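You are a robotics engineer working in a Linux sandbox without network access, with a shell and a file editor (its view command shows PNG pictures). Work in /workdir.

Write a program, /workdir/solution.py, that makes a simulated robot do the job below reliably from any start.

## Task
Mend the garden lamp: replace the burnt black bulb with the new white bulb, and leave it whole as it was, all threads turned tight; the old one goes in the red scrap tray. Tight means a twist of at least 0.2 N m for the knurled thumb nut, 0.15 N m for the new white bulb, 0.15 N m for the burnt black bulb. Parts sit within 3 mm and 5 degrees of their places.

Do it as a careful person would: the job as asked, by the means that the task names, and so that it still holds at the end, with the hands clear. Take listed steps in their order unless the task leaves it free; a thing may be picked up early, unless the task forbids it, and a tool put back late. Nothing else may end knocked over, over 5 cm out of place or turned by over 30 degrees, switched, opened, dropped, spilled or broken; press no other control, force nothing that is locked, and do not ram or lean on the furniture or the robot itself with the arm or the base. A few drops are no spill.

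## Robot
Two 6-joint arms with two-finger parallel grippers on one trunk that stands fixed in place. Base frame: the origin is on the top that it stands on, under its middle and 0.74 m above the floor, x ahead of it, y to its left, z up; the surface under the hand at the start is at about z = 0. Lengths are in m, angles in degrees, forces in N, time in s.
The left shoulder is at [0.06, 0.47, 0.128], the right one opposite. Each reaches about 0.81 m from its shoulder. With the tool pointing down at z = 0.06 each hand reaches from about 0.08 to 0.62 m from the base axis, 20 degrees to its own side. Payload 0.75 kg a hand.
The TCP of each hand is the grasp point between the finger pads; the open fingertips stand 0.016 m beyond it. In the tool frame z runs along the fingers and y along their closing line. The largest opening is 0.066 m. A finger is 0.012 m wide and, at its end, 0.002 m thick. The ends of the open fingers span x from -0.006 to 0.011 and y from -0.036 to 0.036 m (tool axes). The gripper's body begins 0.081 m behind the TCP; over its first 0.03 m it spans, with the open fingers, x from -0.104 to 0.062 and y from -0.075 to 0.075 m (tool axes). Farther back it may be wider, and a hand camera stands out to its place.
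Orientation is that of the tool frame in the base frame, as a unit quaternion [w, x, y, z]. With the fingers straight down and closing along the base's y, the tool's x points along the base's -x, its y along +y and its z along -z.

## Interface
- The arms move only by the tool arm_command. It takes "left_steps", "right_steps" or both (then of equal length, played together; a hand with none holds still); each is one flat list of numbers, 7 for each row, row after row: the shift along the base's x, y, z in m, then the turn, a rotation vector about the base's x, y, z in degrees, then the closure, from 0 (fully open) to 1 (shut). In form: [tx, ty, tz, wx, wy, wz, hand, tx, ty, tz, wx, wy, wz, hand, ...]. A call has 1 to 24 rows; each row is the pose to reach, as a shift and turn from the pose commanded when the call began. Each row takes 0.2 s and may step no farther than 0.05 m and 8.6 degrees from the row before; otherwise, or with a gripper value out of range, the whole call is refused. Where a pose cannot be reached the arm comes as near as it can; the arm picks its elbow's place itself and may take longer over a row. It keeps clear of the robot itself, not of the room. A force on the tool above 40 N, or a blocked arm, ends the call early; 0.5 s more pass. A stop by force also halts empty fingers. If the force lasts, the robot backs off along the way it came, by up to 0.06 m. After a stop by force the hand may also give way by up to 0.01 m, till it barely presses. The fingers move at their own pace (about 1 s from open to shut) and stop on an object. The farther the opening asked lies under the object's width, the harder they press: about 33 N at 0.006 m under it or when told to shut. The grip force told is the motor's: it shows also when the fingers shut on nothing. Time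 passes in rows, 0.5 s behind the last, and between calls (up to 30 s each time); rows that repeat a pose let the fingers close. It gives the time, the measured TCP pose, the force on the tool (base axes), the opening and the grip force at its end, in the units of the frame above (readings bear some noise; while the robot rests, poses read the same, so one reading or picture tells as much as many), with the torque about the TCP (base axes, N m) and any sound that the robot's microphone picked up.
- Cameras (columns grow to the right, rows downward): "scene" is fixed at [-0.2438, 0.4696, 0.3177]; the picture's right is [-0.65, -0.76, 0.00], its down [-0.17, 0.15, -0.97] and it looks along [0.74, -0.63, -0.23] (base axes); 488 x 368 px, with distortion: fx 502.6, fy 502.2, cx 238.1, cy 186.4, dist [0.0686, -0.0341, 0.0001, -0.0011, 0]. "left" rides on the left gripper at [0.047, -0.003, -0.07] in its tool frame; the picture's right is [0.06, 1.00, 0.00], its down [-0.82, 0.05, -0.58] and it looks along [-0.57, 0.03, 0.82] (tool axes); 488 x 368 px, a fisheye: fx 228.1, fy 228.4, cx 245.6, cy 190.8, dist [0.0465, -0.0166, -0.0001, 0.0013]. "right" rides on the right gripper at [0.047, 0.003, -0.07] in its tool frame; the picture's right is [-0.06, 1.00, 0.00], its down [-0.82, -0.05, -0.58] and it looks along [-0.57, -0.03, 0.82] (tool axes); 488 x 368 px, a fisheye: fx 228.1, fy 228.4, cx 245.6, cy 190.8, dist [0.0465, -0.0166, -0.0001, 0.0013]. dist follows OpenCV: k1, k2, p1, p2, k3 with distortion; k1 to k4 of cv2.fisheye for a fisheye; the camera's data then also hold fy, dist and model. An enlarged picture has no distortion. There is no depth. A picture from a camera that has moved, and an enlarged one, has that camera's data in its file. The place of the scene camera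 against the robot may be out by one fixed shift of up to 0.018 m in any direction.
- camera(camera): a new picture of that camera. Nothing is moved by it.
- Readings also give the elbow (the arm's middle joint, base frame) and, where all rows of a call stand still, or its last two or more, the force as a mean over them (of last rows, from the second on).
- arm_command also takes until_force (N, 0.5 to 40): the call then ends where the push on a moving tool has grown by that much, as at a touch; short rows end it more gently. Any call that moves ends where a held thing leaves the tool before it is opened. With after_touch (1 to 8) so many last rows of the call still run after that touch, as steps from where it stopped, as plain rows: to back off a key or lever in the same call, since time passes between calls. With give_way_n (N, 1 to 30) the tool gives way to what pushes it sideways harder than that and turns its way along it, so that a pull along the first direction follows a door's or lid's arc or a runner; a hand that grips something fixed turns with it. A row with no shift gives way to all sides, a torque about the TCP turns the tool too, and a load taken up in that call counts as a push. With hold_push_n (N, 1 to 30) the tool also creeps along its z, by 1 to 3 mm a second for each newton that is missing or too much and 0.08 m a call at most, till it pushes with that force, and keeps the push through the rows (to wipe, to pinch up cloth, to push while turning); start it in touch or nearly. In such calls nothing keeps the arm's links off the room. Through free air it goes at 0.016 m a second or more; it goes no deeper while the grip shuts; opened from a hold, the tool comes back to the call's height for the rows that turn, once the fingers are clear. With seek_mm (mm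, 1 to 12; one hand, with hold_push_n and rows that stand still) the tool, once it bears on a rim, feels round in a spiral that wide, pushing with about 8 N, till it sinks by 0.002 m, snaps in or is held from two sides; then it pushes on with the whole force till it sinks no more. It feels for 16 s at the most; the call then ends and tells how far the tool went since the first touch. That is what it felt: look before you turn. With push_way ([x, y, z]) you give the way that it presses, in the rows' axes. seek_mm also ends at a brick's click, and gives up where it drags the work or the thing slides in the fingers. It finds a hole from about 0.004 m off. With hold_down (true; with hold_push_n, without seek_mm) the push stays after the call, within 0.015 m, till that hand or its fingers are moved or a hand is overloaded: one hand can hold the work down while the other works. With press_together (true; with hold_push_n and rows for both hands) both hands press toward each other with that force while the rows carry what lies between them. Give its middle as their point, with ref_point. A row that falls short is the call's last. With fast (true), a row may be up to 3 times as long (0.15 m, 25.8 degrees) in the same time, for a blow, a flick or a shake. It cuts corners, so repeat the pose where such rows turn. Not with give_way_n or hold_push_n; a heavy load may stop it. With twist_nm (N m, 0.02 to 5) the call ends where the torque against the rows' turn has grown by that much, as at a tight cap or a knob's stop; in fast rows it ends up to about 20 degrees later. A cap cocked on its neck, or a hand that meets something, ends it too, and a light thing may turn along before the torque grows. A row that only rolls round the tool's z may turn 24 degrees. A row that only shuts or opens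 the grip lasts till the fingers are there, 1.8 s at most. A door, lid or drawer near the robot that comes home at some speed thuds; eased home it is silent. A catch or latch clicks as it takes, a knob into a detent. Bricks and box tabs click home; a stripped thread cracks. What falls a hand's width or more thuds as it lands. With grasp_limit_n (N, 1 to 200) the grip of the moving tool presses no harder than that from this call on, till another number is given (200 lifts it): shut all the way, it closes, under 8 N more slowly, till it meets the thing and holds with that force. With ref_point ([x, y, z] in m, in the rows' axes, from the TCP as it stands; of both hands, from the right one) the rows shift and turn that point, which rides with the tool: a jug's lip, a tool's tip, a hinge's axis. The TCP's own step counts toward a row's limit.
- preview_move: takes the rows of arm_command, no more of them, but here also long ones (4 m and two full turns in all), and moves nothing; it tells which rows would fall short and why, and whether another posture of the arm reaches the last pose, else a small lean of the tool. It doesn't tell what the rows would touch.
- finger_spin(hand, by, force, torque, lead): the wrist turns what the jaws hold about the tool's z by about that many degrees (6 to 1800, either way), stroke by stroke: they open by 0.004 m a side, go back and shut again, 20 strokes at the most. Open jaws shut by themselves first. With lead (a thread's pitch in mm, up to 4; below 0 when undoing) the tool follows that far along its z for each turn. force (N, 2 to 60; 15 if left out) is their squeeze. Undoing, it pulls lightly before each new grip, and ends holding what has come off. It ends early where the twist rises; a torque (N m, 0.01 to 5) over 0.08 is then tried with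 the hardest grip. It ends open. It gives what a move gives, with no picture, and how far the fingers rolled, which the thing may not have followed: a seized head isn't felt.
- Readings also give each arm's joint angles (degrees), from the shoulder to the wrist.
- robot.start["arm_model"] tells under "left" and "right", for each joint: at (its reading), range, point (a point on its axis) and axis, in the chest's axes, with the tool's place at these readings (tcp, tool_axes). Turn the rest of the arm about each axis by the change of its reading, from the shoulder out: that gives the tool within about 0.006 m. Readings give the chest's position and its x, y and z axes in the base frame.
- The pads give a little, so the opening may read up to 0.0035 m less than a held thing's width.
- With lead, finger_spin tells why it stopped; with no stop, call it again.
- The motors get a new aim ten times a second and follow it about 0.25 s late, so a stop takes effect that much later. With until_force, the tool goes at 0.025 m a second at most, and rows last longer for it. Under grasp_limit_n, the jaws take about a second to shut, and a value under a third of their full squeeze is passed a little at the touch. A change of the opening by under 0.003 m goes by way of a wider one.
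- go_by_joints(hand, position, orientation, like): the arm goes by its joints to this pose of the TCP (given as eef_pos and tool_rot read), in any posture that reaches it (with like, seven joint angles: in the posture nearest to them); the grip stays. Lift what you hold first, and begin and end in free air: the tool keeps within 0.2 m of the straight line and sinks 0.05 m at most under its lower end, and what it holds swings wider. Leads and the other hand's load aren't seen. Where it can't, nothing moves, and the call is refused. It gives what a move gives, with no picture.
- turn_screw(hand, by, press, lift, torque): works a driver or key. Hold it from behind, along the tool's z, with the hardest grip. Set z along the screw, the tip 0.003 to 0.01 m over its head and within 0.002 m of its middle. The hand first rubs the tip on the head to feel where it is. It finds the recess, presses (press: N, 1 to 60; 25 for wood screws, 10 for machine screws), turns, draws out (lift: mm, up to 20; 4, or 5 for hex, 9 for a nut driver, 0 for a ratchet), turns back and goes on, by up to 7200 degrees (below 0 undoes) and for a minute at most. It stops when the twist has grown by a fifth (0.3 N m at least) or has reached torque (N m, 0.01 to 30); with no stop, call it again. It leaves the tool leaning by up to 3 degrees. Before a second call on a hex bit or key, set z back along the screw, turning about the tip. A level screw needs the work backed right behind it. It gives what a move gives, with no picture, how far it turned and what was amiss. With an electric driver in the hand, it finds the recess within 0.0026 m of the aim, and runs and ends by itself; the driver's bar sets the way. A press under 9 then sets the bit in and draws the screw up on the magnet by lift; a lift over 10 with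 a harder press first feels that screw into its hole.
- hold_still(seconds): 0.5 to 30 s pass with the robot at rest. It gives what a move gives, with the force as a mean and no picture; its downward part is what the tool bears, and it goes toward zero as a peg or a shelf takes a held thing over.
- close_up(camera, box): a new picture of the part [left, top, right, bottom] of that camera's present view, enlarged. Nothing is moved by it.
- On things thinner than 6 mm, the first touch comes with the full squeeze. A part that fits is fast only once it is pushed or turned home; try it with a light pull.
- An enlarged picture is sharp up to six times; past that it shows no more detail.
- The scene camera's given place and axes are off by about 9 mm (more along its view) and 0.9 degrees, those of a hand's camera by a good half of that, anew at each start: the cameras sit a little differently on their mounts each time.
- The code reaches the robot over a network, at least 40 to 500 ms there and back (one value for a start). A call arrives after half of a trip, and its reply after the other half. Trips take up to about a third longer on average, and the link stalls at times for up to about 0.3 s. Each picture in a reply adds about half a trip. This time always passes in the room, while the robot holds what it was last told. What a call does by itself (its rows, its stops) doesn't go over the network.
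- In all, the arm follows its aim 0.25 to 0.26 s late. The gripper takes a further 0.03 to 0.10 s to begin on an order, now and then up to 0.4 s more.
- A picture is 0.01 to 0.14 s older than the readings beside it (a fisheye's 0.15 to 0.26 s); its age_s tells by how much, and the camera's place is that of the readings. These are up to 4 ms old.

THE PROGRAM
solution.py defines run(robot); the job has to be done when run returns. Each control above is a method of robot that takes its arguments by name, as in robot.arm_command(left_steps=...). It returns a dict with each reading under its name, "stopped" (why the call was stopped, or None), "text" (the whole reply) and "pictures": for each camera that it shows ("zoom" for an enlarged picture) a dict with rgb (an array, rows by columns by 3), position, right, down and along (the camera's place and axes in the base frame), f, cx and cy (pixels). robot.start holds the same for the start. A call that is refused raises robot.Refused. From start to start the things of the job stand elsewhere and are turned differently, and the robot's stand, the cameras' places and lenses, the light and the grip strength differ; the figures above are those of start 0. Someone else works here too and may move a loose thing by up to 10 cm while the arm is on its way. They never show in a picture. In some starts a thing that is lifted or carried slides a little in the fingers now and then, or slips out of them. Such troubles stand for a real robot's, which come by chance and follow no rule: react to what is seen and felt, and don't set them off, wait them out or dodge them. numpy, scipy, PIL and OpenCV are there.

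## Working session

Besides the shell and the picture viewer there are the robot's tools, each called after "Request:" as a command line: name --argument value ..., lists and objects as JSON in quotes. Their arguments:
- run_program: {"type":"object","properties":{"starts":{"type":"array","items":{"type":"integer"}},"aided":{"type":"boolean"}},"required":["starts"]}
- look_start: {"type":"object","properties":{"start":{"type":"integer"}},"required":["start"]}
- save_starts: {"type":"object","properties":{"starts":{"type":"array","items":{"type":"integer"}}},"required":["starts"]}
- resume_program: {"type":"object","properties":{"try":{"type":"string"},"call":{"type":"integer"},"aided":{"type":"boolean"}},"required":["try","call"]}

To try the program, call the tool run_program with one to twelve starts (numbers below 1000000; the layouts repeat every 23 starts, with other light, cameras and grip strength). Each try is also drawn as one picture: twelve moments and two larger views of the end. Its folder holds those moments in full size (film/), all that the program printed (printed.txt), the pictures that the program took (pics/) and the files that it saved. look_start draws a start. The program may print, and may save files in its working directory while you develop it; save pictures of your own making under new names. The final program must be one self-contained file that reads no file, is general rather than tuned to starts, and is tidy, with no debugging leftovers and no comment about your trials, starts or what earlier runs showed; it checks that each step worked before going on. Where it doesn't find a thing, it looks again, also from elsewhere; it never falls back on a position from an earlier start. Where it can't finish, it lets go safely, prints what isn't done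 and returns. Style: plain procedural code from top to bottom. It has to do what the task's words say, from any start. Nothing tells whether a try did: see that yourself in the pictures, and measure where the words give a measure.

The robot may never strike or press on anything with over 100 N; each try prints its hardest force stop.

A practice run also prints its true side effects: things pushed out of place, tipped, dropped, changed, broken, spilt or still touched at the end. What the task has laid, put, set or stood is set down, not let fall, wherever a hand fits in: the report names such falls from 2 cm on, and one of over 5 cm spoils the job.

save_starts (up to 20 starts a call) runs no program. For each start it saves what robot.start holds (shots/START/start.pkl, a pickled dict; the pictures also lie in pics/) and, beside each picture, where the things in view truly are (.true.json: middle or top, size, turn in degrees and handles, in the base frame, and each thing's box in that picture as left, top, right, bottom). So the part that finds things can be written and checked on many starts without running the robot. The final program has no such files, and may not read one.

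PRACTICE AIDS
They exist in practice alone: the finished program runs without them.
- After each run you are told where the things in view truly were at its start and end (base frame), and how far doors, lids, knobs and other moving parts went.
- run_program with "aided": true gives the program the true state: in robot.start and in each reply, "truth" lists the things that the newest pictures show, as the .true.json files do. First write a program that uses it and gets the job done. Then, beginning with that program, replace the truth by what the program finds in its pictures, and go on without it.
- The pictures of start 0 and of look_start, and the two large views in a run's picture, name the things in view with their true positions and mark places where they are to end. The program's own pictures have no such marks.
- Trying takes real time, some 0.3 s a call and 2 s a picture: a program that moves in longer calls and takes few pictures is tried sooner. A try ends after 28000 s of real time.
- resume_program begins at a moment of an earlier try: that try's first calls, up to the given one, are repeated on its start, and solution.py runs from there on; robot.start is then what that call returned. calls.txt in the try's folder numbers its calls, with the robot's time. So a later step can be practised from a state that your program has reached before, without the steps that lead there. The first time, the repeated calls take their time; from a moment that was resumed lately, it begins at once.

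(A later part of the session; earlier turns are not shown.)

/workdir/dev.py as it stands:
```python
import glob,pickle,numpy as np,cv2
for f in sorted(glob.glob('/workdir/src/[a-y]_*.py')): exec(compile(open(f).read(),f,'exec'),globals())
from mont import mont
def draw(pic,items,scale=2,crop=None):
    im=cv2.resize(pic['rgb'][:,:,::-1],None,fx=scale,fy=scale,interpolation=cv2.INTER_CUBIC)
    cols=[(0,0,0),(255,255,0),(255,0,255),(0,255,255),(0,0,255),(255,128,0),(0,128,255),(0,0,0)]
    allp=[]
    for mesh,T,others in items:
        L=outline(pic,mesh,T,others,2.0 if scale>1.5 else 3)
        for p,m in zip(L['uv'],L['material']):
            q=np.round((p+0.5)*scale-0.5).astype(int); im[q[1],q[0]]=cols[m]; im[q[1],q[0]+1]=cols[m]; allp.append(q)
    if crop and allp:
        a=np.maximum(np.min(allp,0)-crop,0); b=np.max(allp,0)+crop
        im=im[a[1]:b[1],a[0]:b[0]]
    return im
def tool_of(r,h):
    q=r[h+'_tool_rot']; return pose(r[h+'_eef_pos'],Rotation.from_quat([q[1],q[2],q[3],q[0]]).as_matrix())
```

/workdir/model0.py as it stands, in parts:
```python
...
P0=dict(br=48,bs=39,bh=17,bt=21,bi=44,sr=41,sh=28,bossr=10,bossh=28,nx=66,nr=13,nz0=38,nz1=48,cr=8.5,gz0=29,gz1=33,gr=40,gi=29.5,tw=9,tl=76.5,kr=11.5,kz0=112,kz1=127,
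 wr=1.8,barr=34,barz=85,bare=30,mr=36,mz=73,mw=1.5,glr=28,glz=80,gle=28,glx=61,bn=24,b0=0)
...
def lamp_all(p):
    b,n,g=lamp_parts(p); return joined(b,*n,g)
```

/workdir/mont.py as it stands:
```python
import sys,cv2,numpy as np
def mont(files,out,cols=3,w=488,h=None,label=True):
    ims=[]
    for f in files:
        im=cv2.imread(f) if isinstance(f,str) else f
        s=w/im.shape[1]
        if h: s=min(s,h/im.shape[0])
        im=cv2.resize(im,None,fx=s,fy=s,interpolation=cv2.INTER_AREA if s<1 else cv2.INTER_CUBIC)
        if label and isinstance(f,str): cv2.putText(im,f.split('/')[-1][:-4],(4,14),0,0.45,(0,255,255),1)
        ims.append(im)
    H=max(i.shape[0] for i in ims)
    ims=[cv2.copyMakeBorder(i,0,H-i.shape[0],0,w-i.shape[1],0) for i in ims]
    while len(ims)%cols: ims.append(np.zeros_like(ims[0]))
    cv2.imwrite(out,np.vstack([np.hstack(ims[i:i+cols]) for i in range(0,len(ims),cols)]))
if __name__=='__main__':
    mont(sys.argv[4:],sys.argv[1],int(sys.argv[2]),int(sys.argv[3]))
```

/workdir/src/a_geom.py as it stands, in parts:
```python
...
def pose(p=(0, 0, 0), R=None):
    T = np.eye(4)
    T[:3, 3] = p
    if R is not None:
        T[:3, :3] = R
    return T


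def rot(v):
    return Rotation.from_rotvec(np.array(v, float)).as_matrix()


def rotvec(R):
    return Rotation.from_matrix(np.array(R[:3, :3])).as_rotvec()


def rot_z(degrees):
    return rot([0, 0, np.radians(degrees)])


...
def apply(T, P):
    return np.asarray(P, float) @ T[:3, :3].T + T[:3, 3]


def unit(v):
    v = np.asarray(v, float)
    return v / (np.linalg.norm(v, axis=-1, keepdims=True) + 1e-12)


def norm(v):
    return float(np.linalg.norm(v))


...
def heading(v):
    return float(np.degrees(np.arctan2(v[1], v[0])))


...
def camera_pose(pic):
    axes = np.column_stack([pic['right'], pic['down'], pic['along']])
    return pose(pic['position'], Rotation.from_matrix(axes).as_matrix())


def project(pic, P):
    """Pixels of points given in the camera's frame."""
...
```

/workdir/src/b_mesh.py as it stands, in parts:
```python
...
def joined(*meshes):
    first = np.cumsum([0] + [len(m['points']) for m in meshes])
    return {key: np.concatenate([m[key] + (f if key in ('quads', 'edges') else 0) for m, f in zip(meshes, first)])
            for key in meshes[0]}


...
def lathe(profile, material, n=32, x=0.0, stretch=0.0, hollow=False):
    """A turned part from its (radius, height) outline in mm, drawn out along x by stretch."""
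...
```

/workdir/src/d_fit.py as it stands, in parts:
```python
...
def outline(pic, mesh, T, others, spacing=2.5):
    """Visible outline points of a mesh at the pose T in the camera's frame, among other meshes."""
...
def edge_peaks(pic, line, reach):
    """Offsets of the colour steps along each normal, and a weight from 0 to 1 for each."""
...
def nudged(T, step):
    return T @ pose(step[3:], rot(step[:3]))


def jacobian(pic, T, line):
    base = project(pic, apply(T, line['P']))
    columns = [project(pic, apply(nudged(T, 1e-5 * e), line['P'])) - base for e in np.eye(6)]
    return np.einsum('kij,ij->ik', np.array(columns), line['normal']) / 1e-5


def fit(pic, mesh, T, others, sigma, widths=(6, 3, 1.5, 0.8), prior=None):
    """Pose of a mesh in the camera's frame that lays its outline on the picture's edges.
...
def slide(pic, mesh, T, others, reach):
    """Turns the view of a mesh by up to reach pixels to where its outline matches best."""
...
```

View /workdir/v/a.png

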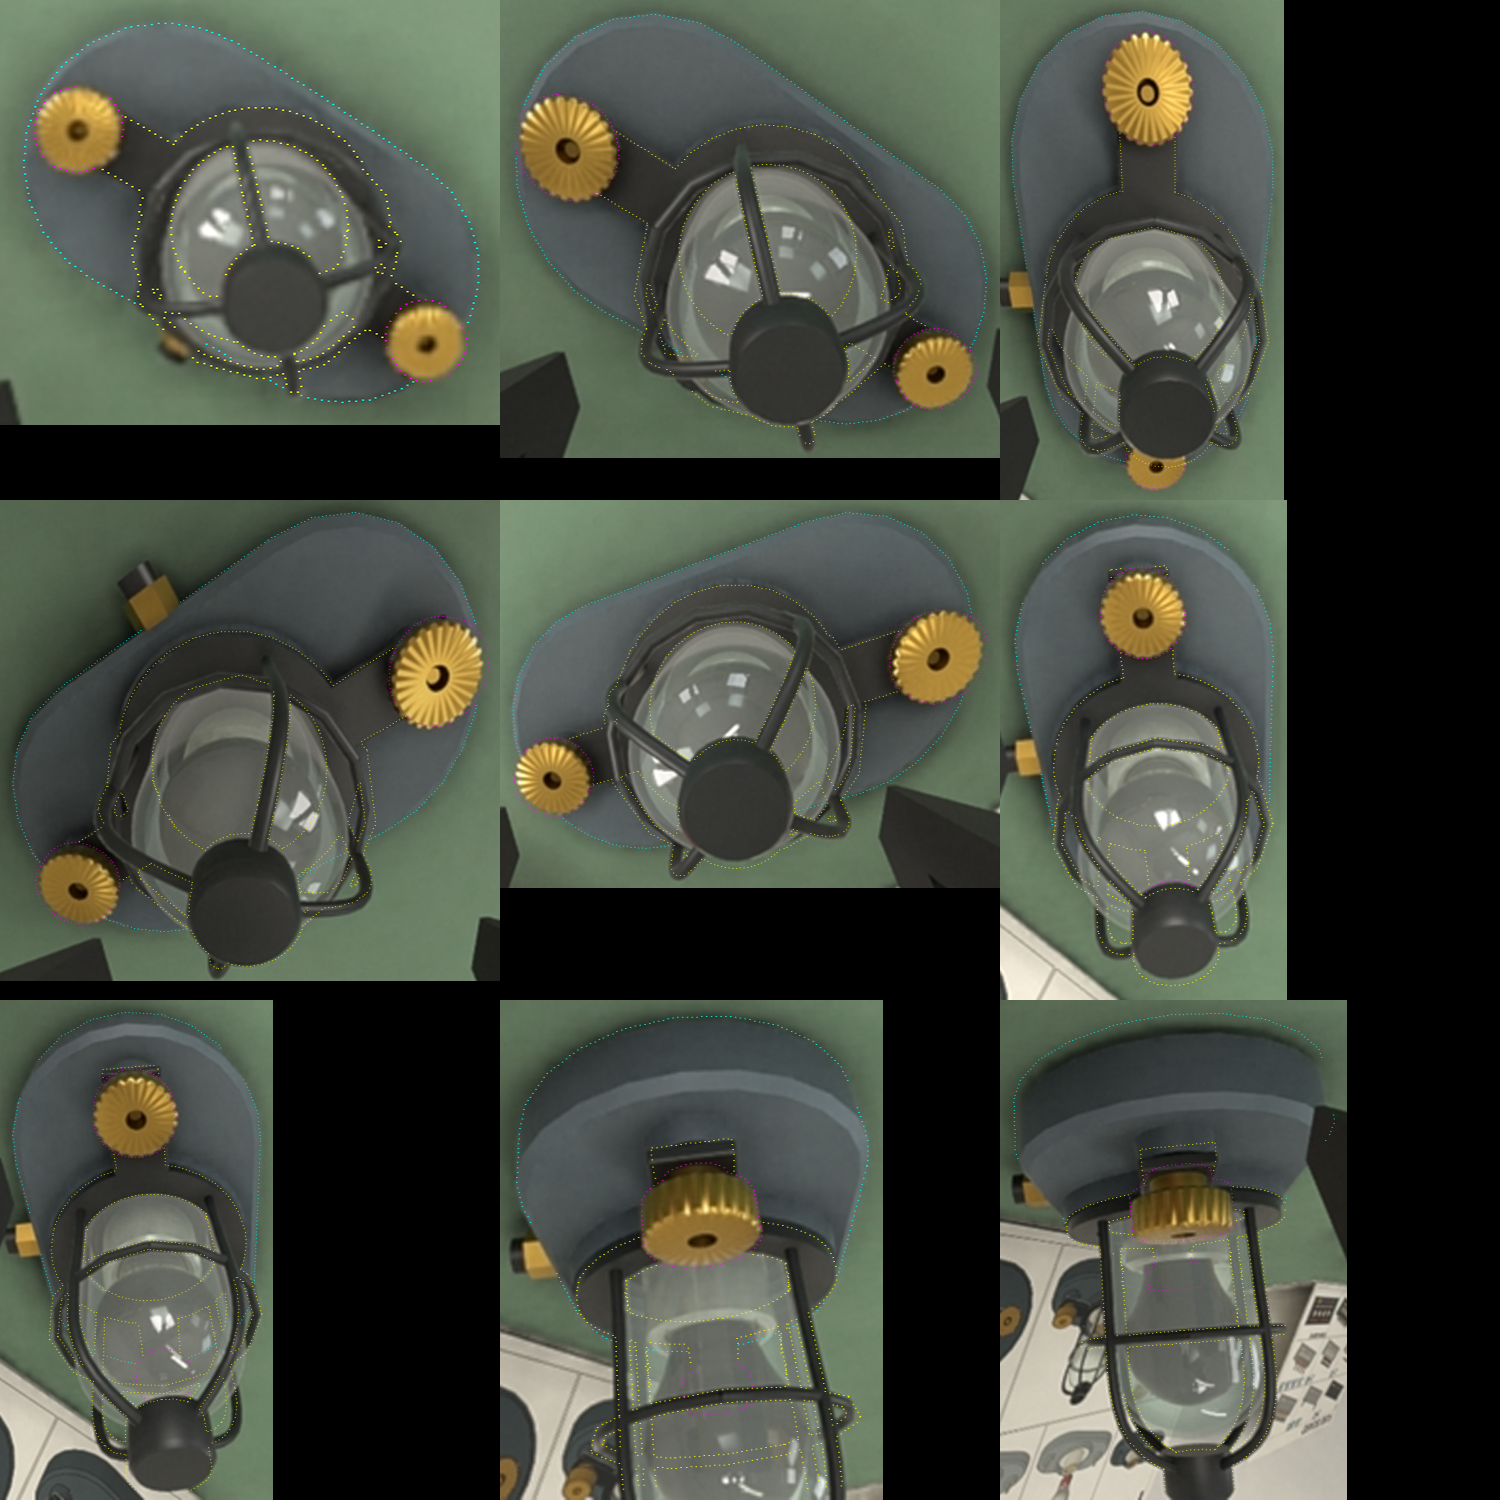

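```bash
cd /workdir; cat > ba.py <<'E'
from dev import *
def bundle(views,build,p,free,iters=5,widths=(2,1.5,1,0.8,0.7),sig=3.0,verbose=True):
    """views: dict(pic,T,kind,others[,sigma]); build(p,view)->mesh"""
    p=dict(p); p0=dict(p)
    for it in range(iters):
        w=widths[min(it,len(widths)-1)]
        H=np.eye(len(free))/sig**2; g=-np.array([p[k]-p0[k] for k in free])/sig**2; keep=[]; rs=[]; cache={}
        for v in views:
            key=v.get('kind')
            if key not in cache:
                m=build(p,v); cache[key]=(m,[(build(dict(p,**{k:p[k]+0.01}),v)['points']-m['points'])/0.01 for k in free])
            m,dV=cache[key]; pic=v['pic']; others=v.get('others',[])
            ws=w*max(1,pic['f']/np.linalg.norm(v['T'][:3,3])/2500)
            v['T'],v['share'],v['n']=fit(pic,m,v['T'],others,v.get('sigma',[10]*3+[30]*3),(ws,),v.get('prior'))
            T=v['T']; L=outline(pic,m,T,others)
            if len(L['P'])<12: continue
            off,wt=edge_peaks(pic,L,2.5*ws+2)
            near=wt*np.exp(-0.5*(off/ws)**2); tot=near.sum(1); aim=(near*off).sum(1)/(tot+1e-9); tr=tot/(tot+0.25)/(4*ws**2)
            J=jacobian(pic,T,L)
            S=np.zeros((len(aim),len(free)))
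            for i,d in enumerate(dV):
                dP=d[L['edge'][:,0]]*(1-L['t'])+d[L['edge'][:,1]]*L['t']
                S[:,i]=np.sum((project(pic,apply(T,L['P']+dP*0.01))-L['uv'])*L['normal'],1)/0.01
            sg=v.get('sigma',[10]*3+[30]*3)
            A=J.T@(J*tr[:,None])+np.diag(1/np.r_[np.radians(sg[:3]),np.array(sg[3:])/1000]**2); B=J.T@(S*tr[:,None]); Ai=np.linalg.inv(A)
            H+=S.T@(S*tr[:,None])-B.T@Ai@B; g+=S.T@(tr*aim)
            keep.append((v,Ai@B)); rs.append(np.sqrt((tr*aim**2).sum()/tr.sum()))
        d=np.linalg.solve(H,g)
        for k,x in zip(free,d): p[k]+=x
        for v,G in keep: v['T']=nudged(v['T'],-G@d)
        if verbose: print(it,'rms',np.mean(rs).round(3),'share',np.mean([v['share'] for v in views]).round(3),'step',np.abs(d).max().round(2))
    sd=np.sqrt(np.diag(np.linalg.inv(H)))
    print(' '.join('%s=%.2f(%.2f)'%(k,p[k],s) for k,s in zip(free,sd)))
    return p
def loadpic(path):
    import json
    d={k:(np.array(v) if isinstance(v,list) else v) for k,v in json.load(open(path+'.json')).items()}
    d['rgb']=cv2.imread(path+'.png')[:,:,::-1].copy(); return d
E
cat > t2.py <<'E'
from model0 import *
from ba import *
D=pickle.load(open('runs/005_start0/data.pkl','rb'))
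L=pose([0.365,-0.108,0],rot_z(-123))
def build(p,v):
    a=np.radians(np.arange(0,90,10))
    gl=lathe([(p['glr'],21)]+[(p['glr']*np.cos(t),p['glz']+p['gle']*np.sin(t)) for t in a],MAT,24)
    return joined(lamp_all(p),gl)
p=dict(P0,barz=89,bare=27,kz1=126.5); M=build(p,None); views=[]
pics=[D[i]['pic'] for i in list(range(0,24))+[24,25,26,27,28,29,31,32]]+[loadpic('runs/003_start0/pics/002_zoom'),loadpic('runs/003_start0/pics/012_zoom')]
for pic in pics:
    T=inv(camera_pose(pic))@L
    T=slide(pic,M,T,[],50 if pic['f']<400 else 90)
    T,s,n=fit(pic,M,T,[],[10]*3+[30]*3,(10,6,4,3,2,1.5))
    views.append(dict(pic=pic,T=T))
free=[k for k in p if k not in ('nx','bn','b0','glx','glr','glz','gle')]
p=bundle(views,build,p,free,10,(3,2,2,1.5,1.5,1,1,0.8))
print([round(v['share'],2) for v in views])
pickle.dump((p,[v['T'] for v in views]),open('lamp1.pkl','wb'))
M=build(p,None)
mont([draw(views[i]['pic'],[(M,views[i]['T'],[])],s,20) for i,s in((32,2),(33,2),(24,2),(26,3))],'v/a.png',2,750,700)
E
python3 t2.py
```

```text
0 rms 1.106 share 0.692 step 1.67
1 rms 0.678 share 0.849 step 0.91
2 rms 0.657 share 0.862 step 0.63
3 rms 0.616 share 0.871 step 0.68
4 rms 0.619 share 0.868 step 0.61
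5 rms 0.547 share 0.879 step 1.1
6 rms 0.529 share 0.884 step 0.32
7 rms 0.482 share 0.885 step 0.43
8 rms 0.479 share 0.887 step 0.65
9 rms 0.476 share 0.887 step 0.75
br=47.91(0.06) bs=39.78(0.07) bh=14.26(0.24) bt=18.43(1.05) bi=44.06(1.22) sr=41.25(0.56) sh=26.74(1.98) bossr=10.32(1.30) bossh=28.09(2.90) nr=12.51(0.04) nz0=37.93(0.15) nz1=44.40(0.11) cr=9.45(0.17) gz0=25.90(0.11) gz1=29.68(0.11) gr=40.31(0.06) gi=29.20(0.07) tw=9.61(0.06) tl=75.54(0.14) kr=11.62(0.04) kz0=108.06(0.16) kz1=121.86(0.15) wr=1.79(0.02) barr=34.76(0.04) barz=84.38(0.25) bare=29.17(0.32) mr=34.94(0.04) mz=69.54(0.09) mw=1.56(0.03)
[0.96, 0.93, 0.89, 0.85, 0.92, 0.9, 0.91, 0.88, 0.88, 0.87, 0.87, 0.84, 0.89, 0.88, 0.88, 0.86, 0.97, 0.94, 0.96, 0.94, 0.91, 0.89, 0.95, 0.96, 0.98, 0.88, 0.88, 0.47, 0.89, 0.9, 0.9, 0.9, 0.8, 0.81]
```

View /workdir/v/a.png

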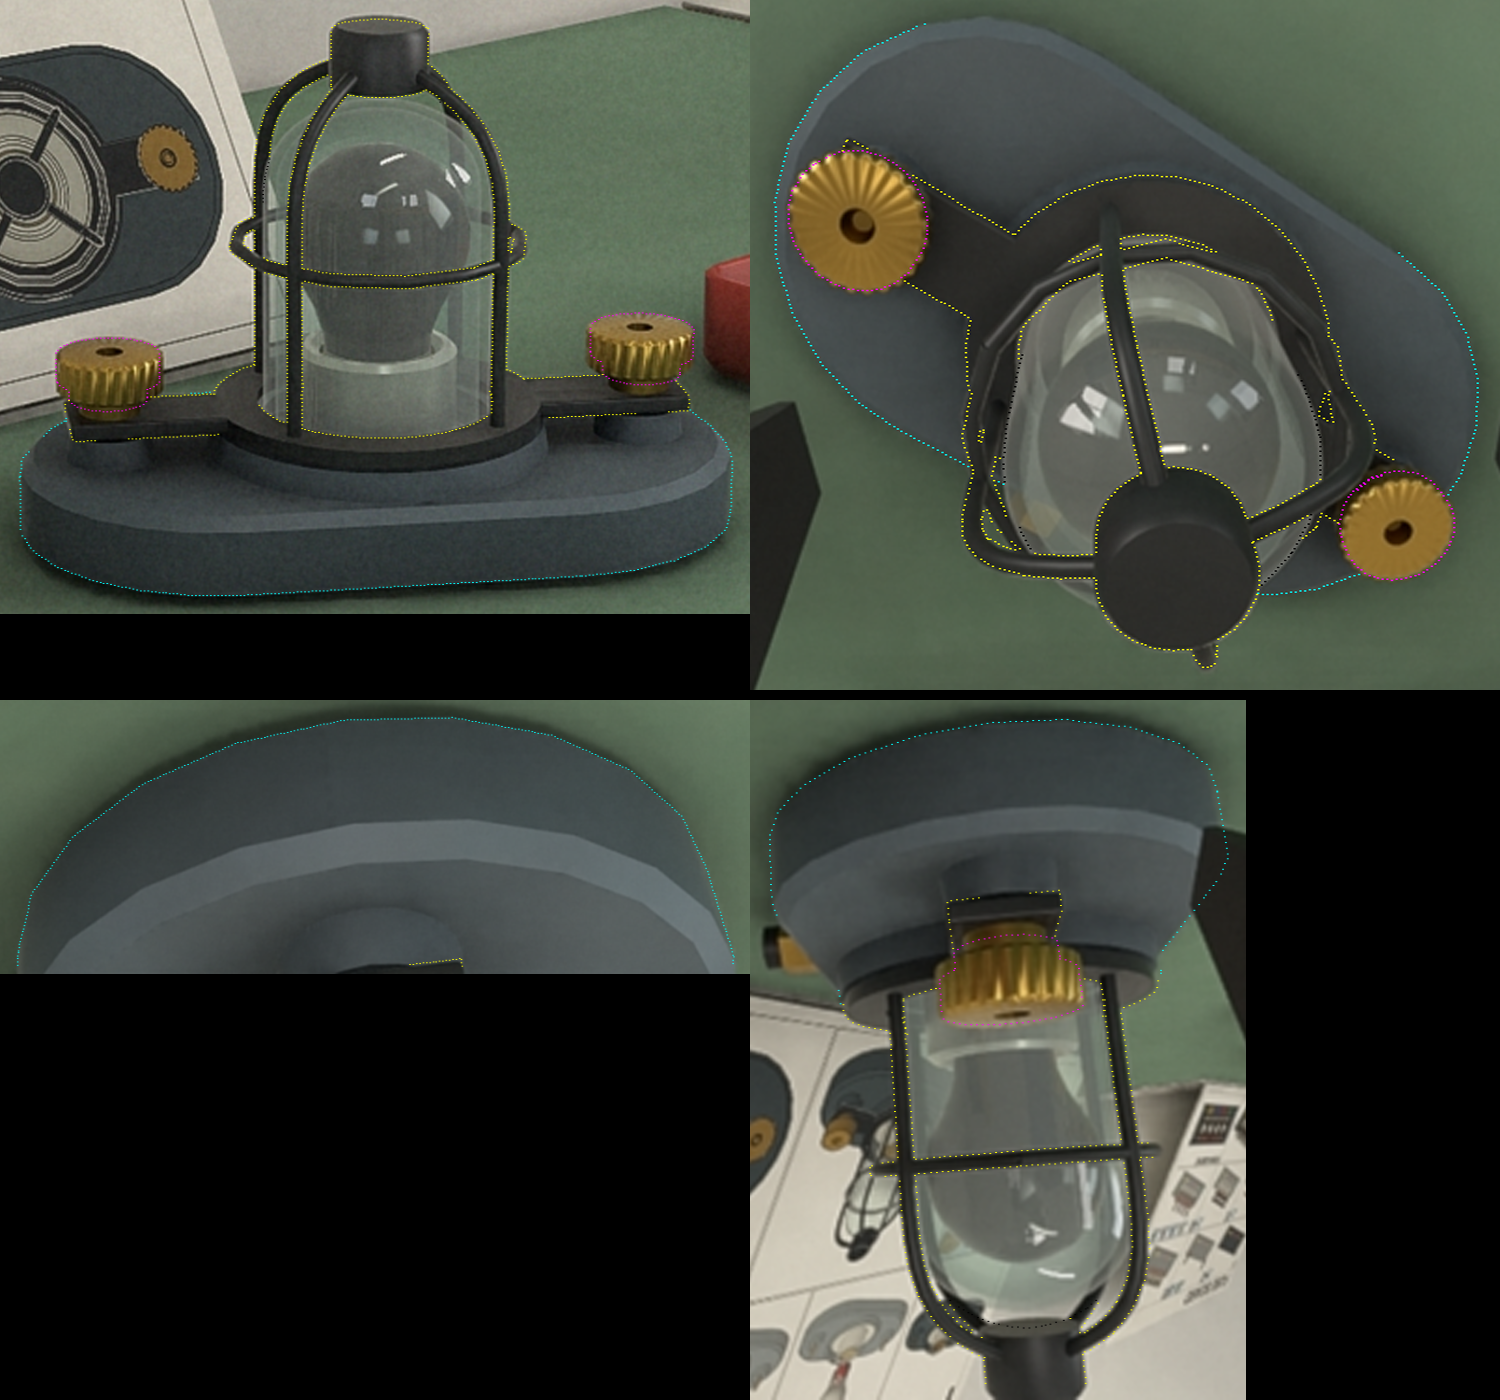

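```bash
cd /workdir
cat > t3.py <<'E'
from model0 import *
from ba import *
D=pickle.load(open('runs/005_start0/data.pkl','rb'))
p,Ts=pickle.load(open('lamp1.pkl','rb'))
def build(p,v):
    a=np.radians(np.arange(0,90,10))
    gl=lathe([(p['glr'],21)]+[(p['glr']*np.cos(t),p['glz']+p['gle']*np.sin(t)) for t in a],MAT,24)
    return joined(lamp_all(p),gl)
for k in 'bh bt sh gz0 gz1 nz1 kz0 kz1 barz mz'.split(): p[k]+=3.1
p.update(b0=3.1,gz0=29,nz0=38,glr=27.5)
pics=[D[i]['pic'] for i in list(range(0,24))+[24,25,26,27,28,29,31,32]]+[loadpic('runs/003_start0/pics/002_zoom'),loadpic('runs/003_start0/pics/012_zoom')]
free=[k for k in p if k not in ('nx','bn','gz0','glx','glr','glz','gle','bossh','bossr','sh')]
for bn in (18,22,26):
    views=[dict(pic=a,T=T@pose([0,0,-0.0031])) for a,T in zip(pics,Ts)]
    del views[27]
    q=bundle(views,build,dict(p,bn=bn),free,5,(1.5,1,1,0.8),verbose=False)
    print(bn,np.mean([v['share'] for v in views]))
    if bn==22:
        pickle.dump((q,[v['T'] for v in views]),open('lamp2.pkl','wb'))
        for i in range(0,22,2):
            E=inv(views[i]['T'])@views[i+1]['T']; C0=inv(views[i]['T']);C1=inv(views[i+1]['T'])
            print(i,((C1-C0)[:3,3]*1000).round(2),np.degrees(rotvec(inv(C0)@C1)).round(2),(E[:3,3]*1000).round(2))
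im=lambda i:D[i]['pic']['rgb'][:,:,::-1].copy()
g=lambda a:(255*(a/255.)**0.55).astype(np.uint8)
mont([g(im(43)),g(im(47)),g(im(41)),g(im(35))],'v/a.png',2,700)
E
python3 t3.py
```

```text
br=48.20(0.07) bs=40.04(0.07) bh=18.11(0.22) bt=21.81(1.12) bi=44.20(1.63) sr=41.39(0.62) nr=12.65(0.04) nz0=39.16(0.14) nz1=47.95(0.11) cr=7.15(0.16) gz1=33.08(0.11) gr=40.66(0.05) gi=29.28(0.06) tw=9.66(0.06) tl=75.94(0.13) kr=11.66(0.04) kz0=112.25(0.16) kz1=126.27(0.15) wr=1.80(0.02) barr=35.03(0.04) barz=88.14(0.25) bare=29.71(0.32) mr=35.19(0.04) mz=73.37(0.10) mw=1.54(0.02) b0=2.75(0.11)
18 0.8648306251396713
br=48.16(0.07) bs=39.90(0.07) bh=18.07(0.23) bt=21.41(0.67) bi=44.84(0.95) sr=41.49(0.47) nr=12.65(0.04) nz0=39.15(0.15) nz1=47.97(0.11) cr=7.23(0.17) gz1=33.10(0.12) gr=40.66(0.05) gi=29.29(0.06) tw=9.66(0.06) tl=75.95(0.13) kr=11.66(0.04) kz0=112.23(0.16) kz1=126.26(0.15) wr=1.80(0.02) barr=35.03(0.04) barz=88.20(0.25) bare=29.62(0.32) mr=35.18(0.04) mz=73.37(0.10) mw=1.54(0.02) b0=2.78(0.11)
22 0.8701338655186107
0 [0.32 0.31 0.22] [0.08 0.02 0.09] [-0.33  0.2  -0.15]
2 [ 0.19  0.05 -0.38] [ 0.02 -0.02  0.03] [-0.27  0.    0.4 ]
4 [-0.1   0.35 -0.27] [ 0.07 -0.02  0.09] [-0.31 -0.24  0.34]
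6 [ 0.15 -0.08 -0.2 ] [ 0.01 -0.1  -0.04] [-0.19 -0.35  0.22]
8 [-0.2   0.4   0.09] [ 0.01  0.05 -0.11] [ 0.24 -0.43 -0.08]
10 [-0.1  -0.12 -0.15] [ 0.11 -0.06 -0.03] [ 0.11 -0.39  0.26]
12 [-0.32 -0.12  0.11] [ 0.04 -0.17  0.09] [-0.21  0.47 -0.08]
14 [ 0.08 -0.1   0.05] [ 0.06 -0.07  0.09] [-0.14  0.34 -0.01]
16 [-0.36  0.12 -0.39] [ 0.09 -0.05  0.01] [-0.07 -0.32  0.61]
18 [-0.16  0.04 -0.22] [ 0.09 -0.08  0.02] [-0.19 -0.31  0.45]
20 [ 0.32  0.02 -0.01] [-0.01 -0.08 -0.02] [-0.3  -0.3  -0.01]
br=48.12(0.07) bs=39.84(0.07) bh=18.00(0.24) bt=21.50(0.98) bi=44.73(1.14) sr=41.33(0.53) nr=12.65(0.04) nz0=39.14(0.14) nz1=47.92(0.11) cr=7.16(0.16) gz1=33.06(0.11) gr=40.67(0.05) gi=29.28(0.06) tw=9.66(0.06) tl=75.93(0.13) kr=11.65(0.04) kz0=112.20(0.16) kz1=126.23(0.15) wr=1.79(0.02) barr=35.02(0.05) barz=88.13(0.25) bare=29.66(0.32) mr=35.18(0.04) mz=73.33(0.10) mw=1.54(0.02) b0=2.78(0.11)
26 0.8718841164763448
```

View /workdir/v/a.png

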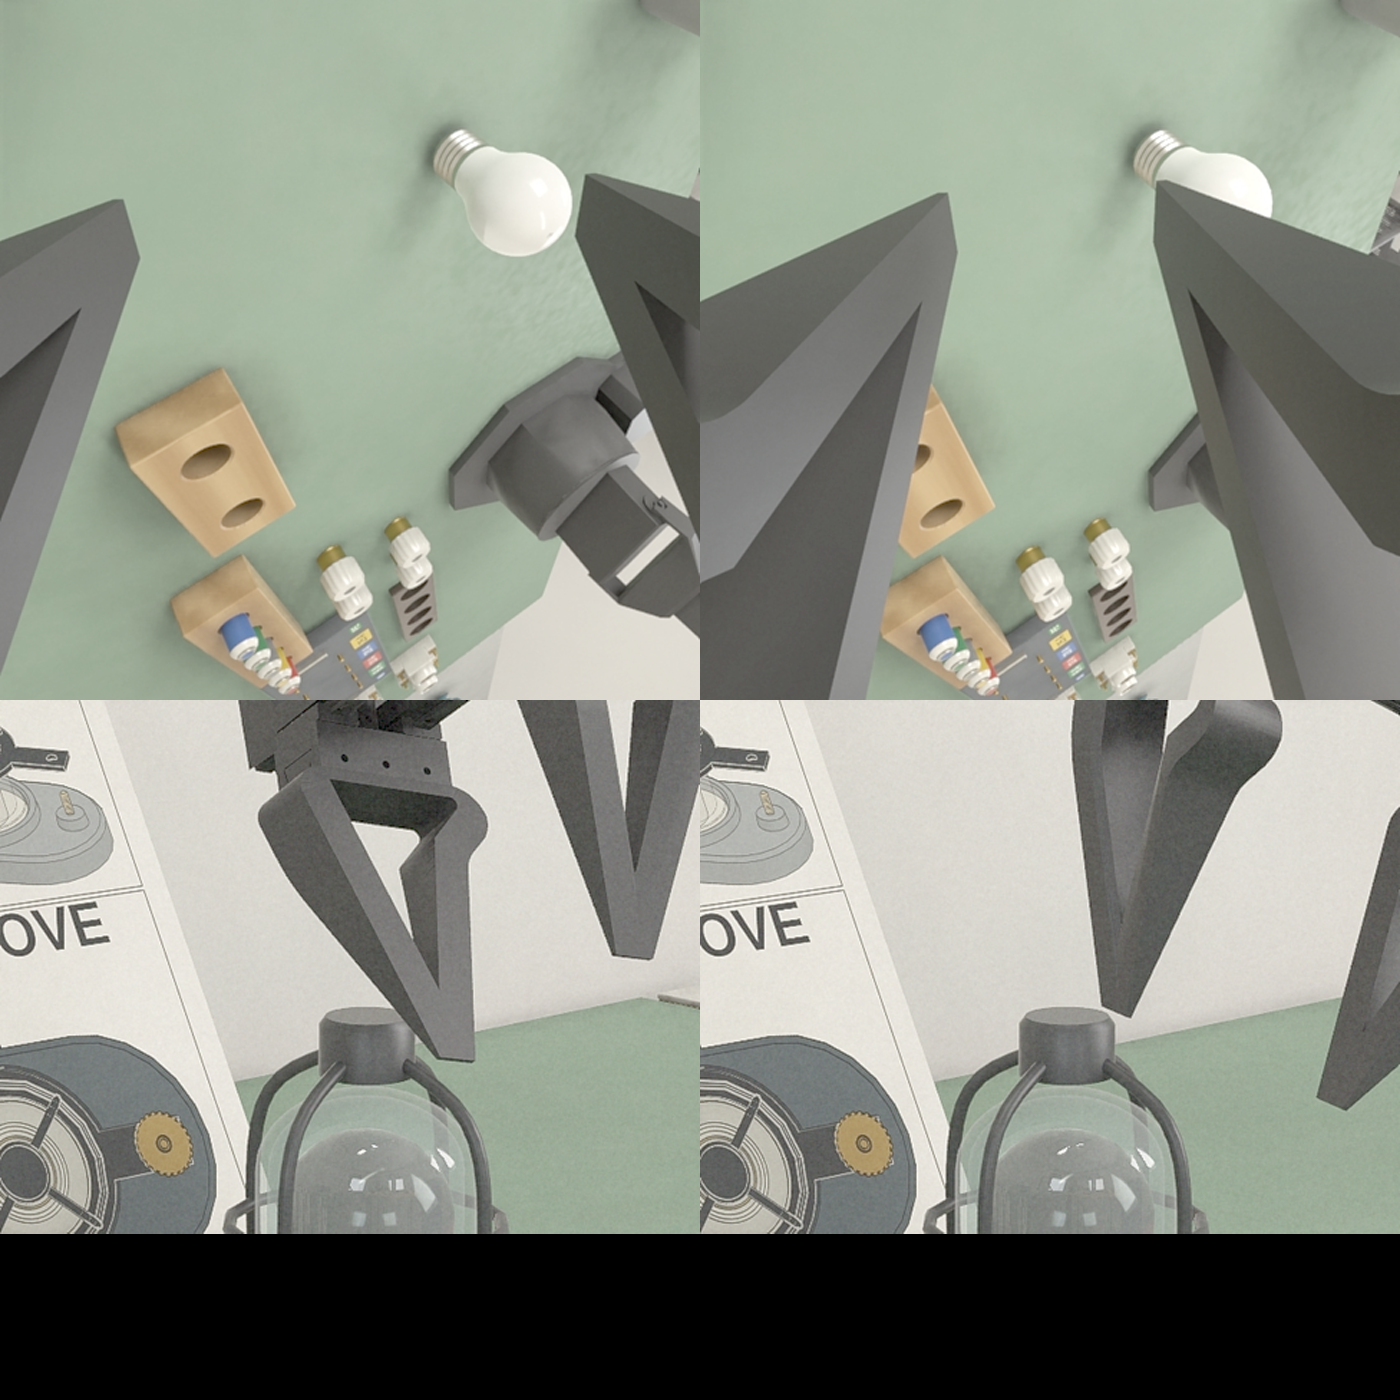

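```bash
cd /workdir
cat > col.py <<'E'


def R_of(r,h):
    q=r[h+'_tool_rot']; return pose(r[h+'_eef_pos'],Rotation.from_quat([q[1],q[2],q[3],q[0]]).as_matrix())
def down(yaw,pitch=0,az=0):
    return rot(np.radians(pitch)*np.array([np.sin(np.radians(az)),-np.cos(np.radians(az)),0]))@rot_z(yaw)@np.diag([-1.,1,-1])
def run(robot):
    import pickle
    s=robot.start
    T={}
    for t in s['truth']:
        if 'centre' in t: T.setdefault(t['name'],[]).append(t)
    data=[]; last={k:v for k,v in s.items() if k not in('pictures','truth')}
    def call(h,rows):
        r=robot.arm_command(**{h+'_steps':[float(x) for x in rows]})
        last.update({k:v for k,v in r.items() if k not in('pictures','truth')})
        if r['stopped'] or 'short' in r['text']: print([l for l in r['text'].split('\n') if not l.startswith(('left_','right_','chest'))])
    def go(h,p,R,g=0):
        T0=R_of(last,h)
        d=np.array(p)-T0[:3,3]; w=np.degrees(rotvec(R@T0[:3,:3].T))
        n=int(max(np.linalg.norm(d)/0.04,np.linalg.norm(w)/8))+1
        rows=[]
        for i in range(1,n+1): rows+=list(d*i/n)+list(w*i/n)+[g]
        call(h,rows)
    def snap(tag,cam,box=None):
        r=robot.hold_still(seconds=0.5)
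        last.update({k:v for k,v in r.items() if k not in('pictures','truth')})
        r=robot.camera(camera=cam) if box is None else robot.close_up(camera=cam,box=box)
        p=list(r['pictures'].values())[0]
        data.append(dict(tag=tag,cam=cam,box=box,pic=p,read=dict(last),truth=s['truth']))
    c=np.array(T['lamp glass'][0]['centre']); c[2]=0
    z=np.array([0,0,1.]); rng=np.random.default_rng(1)
    pc=s['pictures']['scene']
    def box(p,half):
        d=np.array(p)-pc['position']; x=pc['cx']+pc['f']*d@pc['right']/(d@pc['along']); y=pc['cy']+pc['f']*d@pc['down']/(d@pc['along'])
        half=half*pc['f']/(d@pc['along'])
        return [int(max(0,x-half)),int(max(0,y-half)),int(min(488,x+half)),int(min(368,y+half))]
    for h,o,sg in (('right','left',-1),('left','right',1)):
        go(o,[0.3,-sg*0.33,0.22],down(0))
        sh=np.array([0.06,0.47*sg,0]); az=heading(c-sh); u=unit(c-sh); v=np.cross(z,u)
        go(h,c+0.19*z-0.03*u,down(az))
        for y in (0,70,140,70,0,-70,-140,-70,0):
            go(h,c+0.17*z-0.02*u,down(az+y)); snap('roll',h)
        for d in (u,-u,v,-v,z,-z):
            go(h,c+0.18*z-0.03*u+0.02*d,down(az)); go(h,c+0.18*z-0.03*u,down(az)); snap('back',h)
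        for a,b,hh,y,pt in ((-.1,0,.17,0,0),(-.17,0,.17,0,0),(-.17,0,.08,0,0),(-.17,0,.28,0,0),(-.1,.1,.2,0,0),(-.1,-.1,.2,0,0),(-.08,-.12,.12,60,0),(-.03,0,.2,0,15),(0.02,0,.2,0,30),(0.0,0,.22,40,20),(0.0,0,.22,-40,20),(0.03,0,.16,0,0),(-.08,0,.25,0,-10)):
            go(h,c+hh*z+a*u+b*v,down(az+y,pt,az),0); snap('wide',h)
        ya=heading(pc['along'])
        for y,g in ((0,0),(90,0.5)):
            p=c+0.19*z-0.08*u
            yy=az+((ya+y-az+90)%180-90)
            go(h,p,down(yy),g); call(h,[0,0,0,0,0,0,g]); snap('grip','scene',box(p+0.03*z,0.075)); snap('fing',h); snap('fing',h,[150,110,340,300])
        go(h,p,down(az),0)
    pickle.dump(data,open('data.pkl','wb'))
E
cat src/a_geom.py col.py > solution.py
```

```text
(no output)
```

Request:
run_program --starts '[1,24]' --aided true

```text
start 1: the program ran to its end; ended at 270 s after 218 calls; force stops 0; side effects: none; picture: runs/006_start1/film.png
truly, at the start (base frame, m): cast lamp body middle [0.238, -0.014, 0.024], turned -114.0 degrees; lamp glass middle [0.232, -0.012, 0.064], turned -114.0 degrees; wire lamp guard middle [0.232, -0.012, 0.078], turned -114.0 degrees; new white bulb middle [0.405, -0.007, 0.038], turned -73.0 degrees; knurled thumb nut middle [0.259, 0.048, 0.04], turned -114.0 degrees; knurled thumb nut middle [0.205, -0.072, 0.04], turned -114.0 degrees; burnt black bulb middle [0.232, -0.012, 0.059], turned -114.0 degrees; red scrap tray top [0.32, -0.32, 0.004], turned -90.0 degrees; bulb block middle [0.33, 0.195, 0.014], turned -90.0 degrees; leaflet middle [0.579, 0.054, 0.133], turned -83.0 degrees; red scrap tray middle [0.32, -0.32, 0.015], turned -90.0 degrees; blue cartridge fuse middle [0.38, 0.372, 0.03], turned -90.0 degrees; green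 cartridge fuse middle [0.38, 0.413, 0.03], turned -90.0 degrees; porcelain screw cap middle [0.293, 0.443, 0.019], turned -90.0 degrees; grey cartridge fuse middle [0.38, 0.454, 0.03], turned -90.0 degrees; fuse rack middle [0.38, 0.454, 0.015], turned -90.0 degrees
truly, at the end (base frame, m): cast lamp body middle [0.238, -0.014, 0.024], turned -114.0 degrees; lamp glass middle [0.232, -0.012, 0.064], turned -114.0 degrees; wire lamp guard middle [0.232, -0.012, 0.078], turned -114.0 degrees; new white bulb middle [0.405, -0.007, 0.038], turned -73.0 degrees; knurled thumb nut middle [0.259, 0.048, 0.04], turned -114.0 degrees; knurled thumb nut middle [0.205, -0.072, 0.04], turned -114.0 degrees; burnt black bulb middle [0.232, -0.012, 0.059], turned -114.0 degrees; red scrap tray top [0.32, -0.32, 0.004], turned -90.0 degrees; red scrap tray middle [0.32, -0.32, 0.015], turned -90.0 degrees; bulb block middle [0.33, 0.195, 0.014], turned -90.0 degrees; leaflet middle [0.579, 0.054, 0.133], turned -83.0 degrees

start 24: the program ran to its end; ended at 239 s after 218 calls; force stops 0; side effects: none; picture: runs/006_start24/film.png
truly, at the start (base frame, m): cast lamp body middle [0.238, -0.014, 0.024], turned -114.0 degrees; lamp glass middle [0.232, -0.012, 0.064], turned -114.0 degrees; wire lamp guard middle [0.232, -0.012, 0.078], turned -114.0 degrees; new white bulb middle [0.405, -0.007, 0.038], turned -73.0 degrees; knurled thumb nut middle [0.259, 0.048, 0.04], turned -114.0 degrees; knurled thumb nut middle [0.205, -0.072, 0.04], turned -114.0 degrees; burnt black bulb middle [0.232, -0.012, 0.059], turned -114.0 degrees; red scrap tray top [0.32, -0.32, 0.004], turned -90.0 degrees; red scrap tray middle [0.32, -0.32, 0.015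], turned -90.0 degrees; bulb block middle [0.33, 0.195, 0.014], turned -90.0 degrees; leaflet middle [0.579, 0.054, 0.133], turned -83.0 degrees; blue cartridge fuse middle [0.38, 0.372, 0.03], turned -90.0 degrees; green cartridge fuse middle [0.38, 0.413, 0.03], turned -90.0 degrees; porcelain screw cap middle [0.293, 0.443, 0.019], turned -90.0 degrees; grey cartridge fuse middle [0.38, 0.454, 0.03], turned -90.0 degrees
truly, at the end (base frame, m): cast lamp body middle [0.238, -0.014, 0.024], turned -114.0 degrees; lamp glass middle [0.232, -0.012, 0.064], turned -114.0 degrees; wire lamp guard middle [0.232, -0.012, 0.078], turned -114.0 degrees; new white bulb middle [0.405, -0.007, 0.038], turned -73.0 degrees; knurled thumb nut middle [0.259, 0.048, 0.04], turned -114.0 degrees; knurled thumb nut middle [0.205, -0.072, 0.04], turned -114.0 degrees; burnt black bulb middle [0.232, -0.012, 0.059], turned -114.0 degrees; red scrap tray top [0.32, -0.32, 0.004], turned -90.0 degrees; red scrap tray middle [0.32, -0.32, 0.015], turned -90.0 degrees; bulb block middle [0.33, 0.195, 0.014], turned -90.0 degrees; leaflet middle [0.579, 0.054, 0.133], turned -83.0 degrees
```

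```bash
cd /workdir; ls -d runs/*; cat runs/*_start1/printed.txt runs/*_start24/printed.txt | cut -c1-300
```

```text
runs/003_start0
runs/004_start0
runs/005_start0
runs/006_start1
runs/006_start24
```

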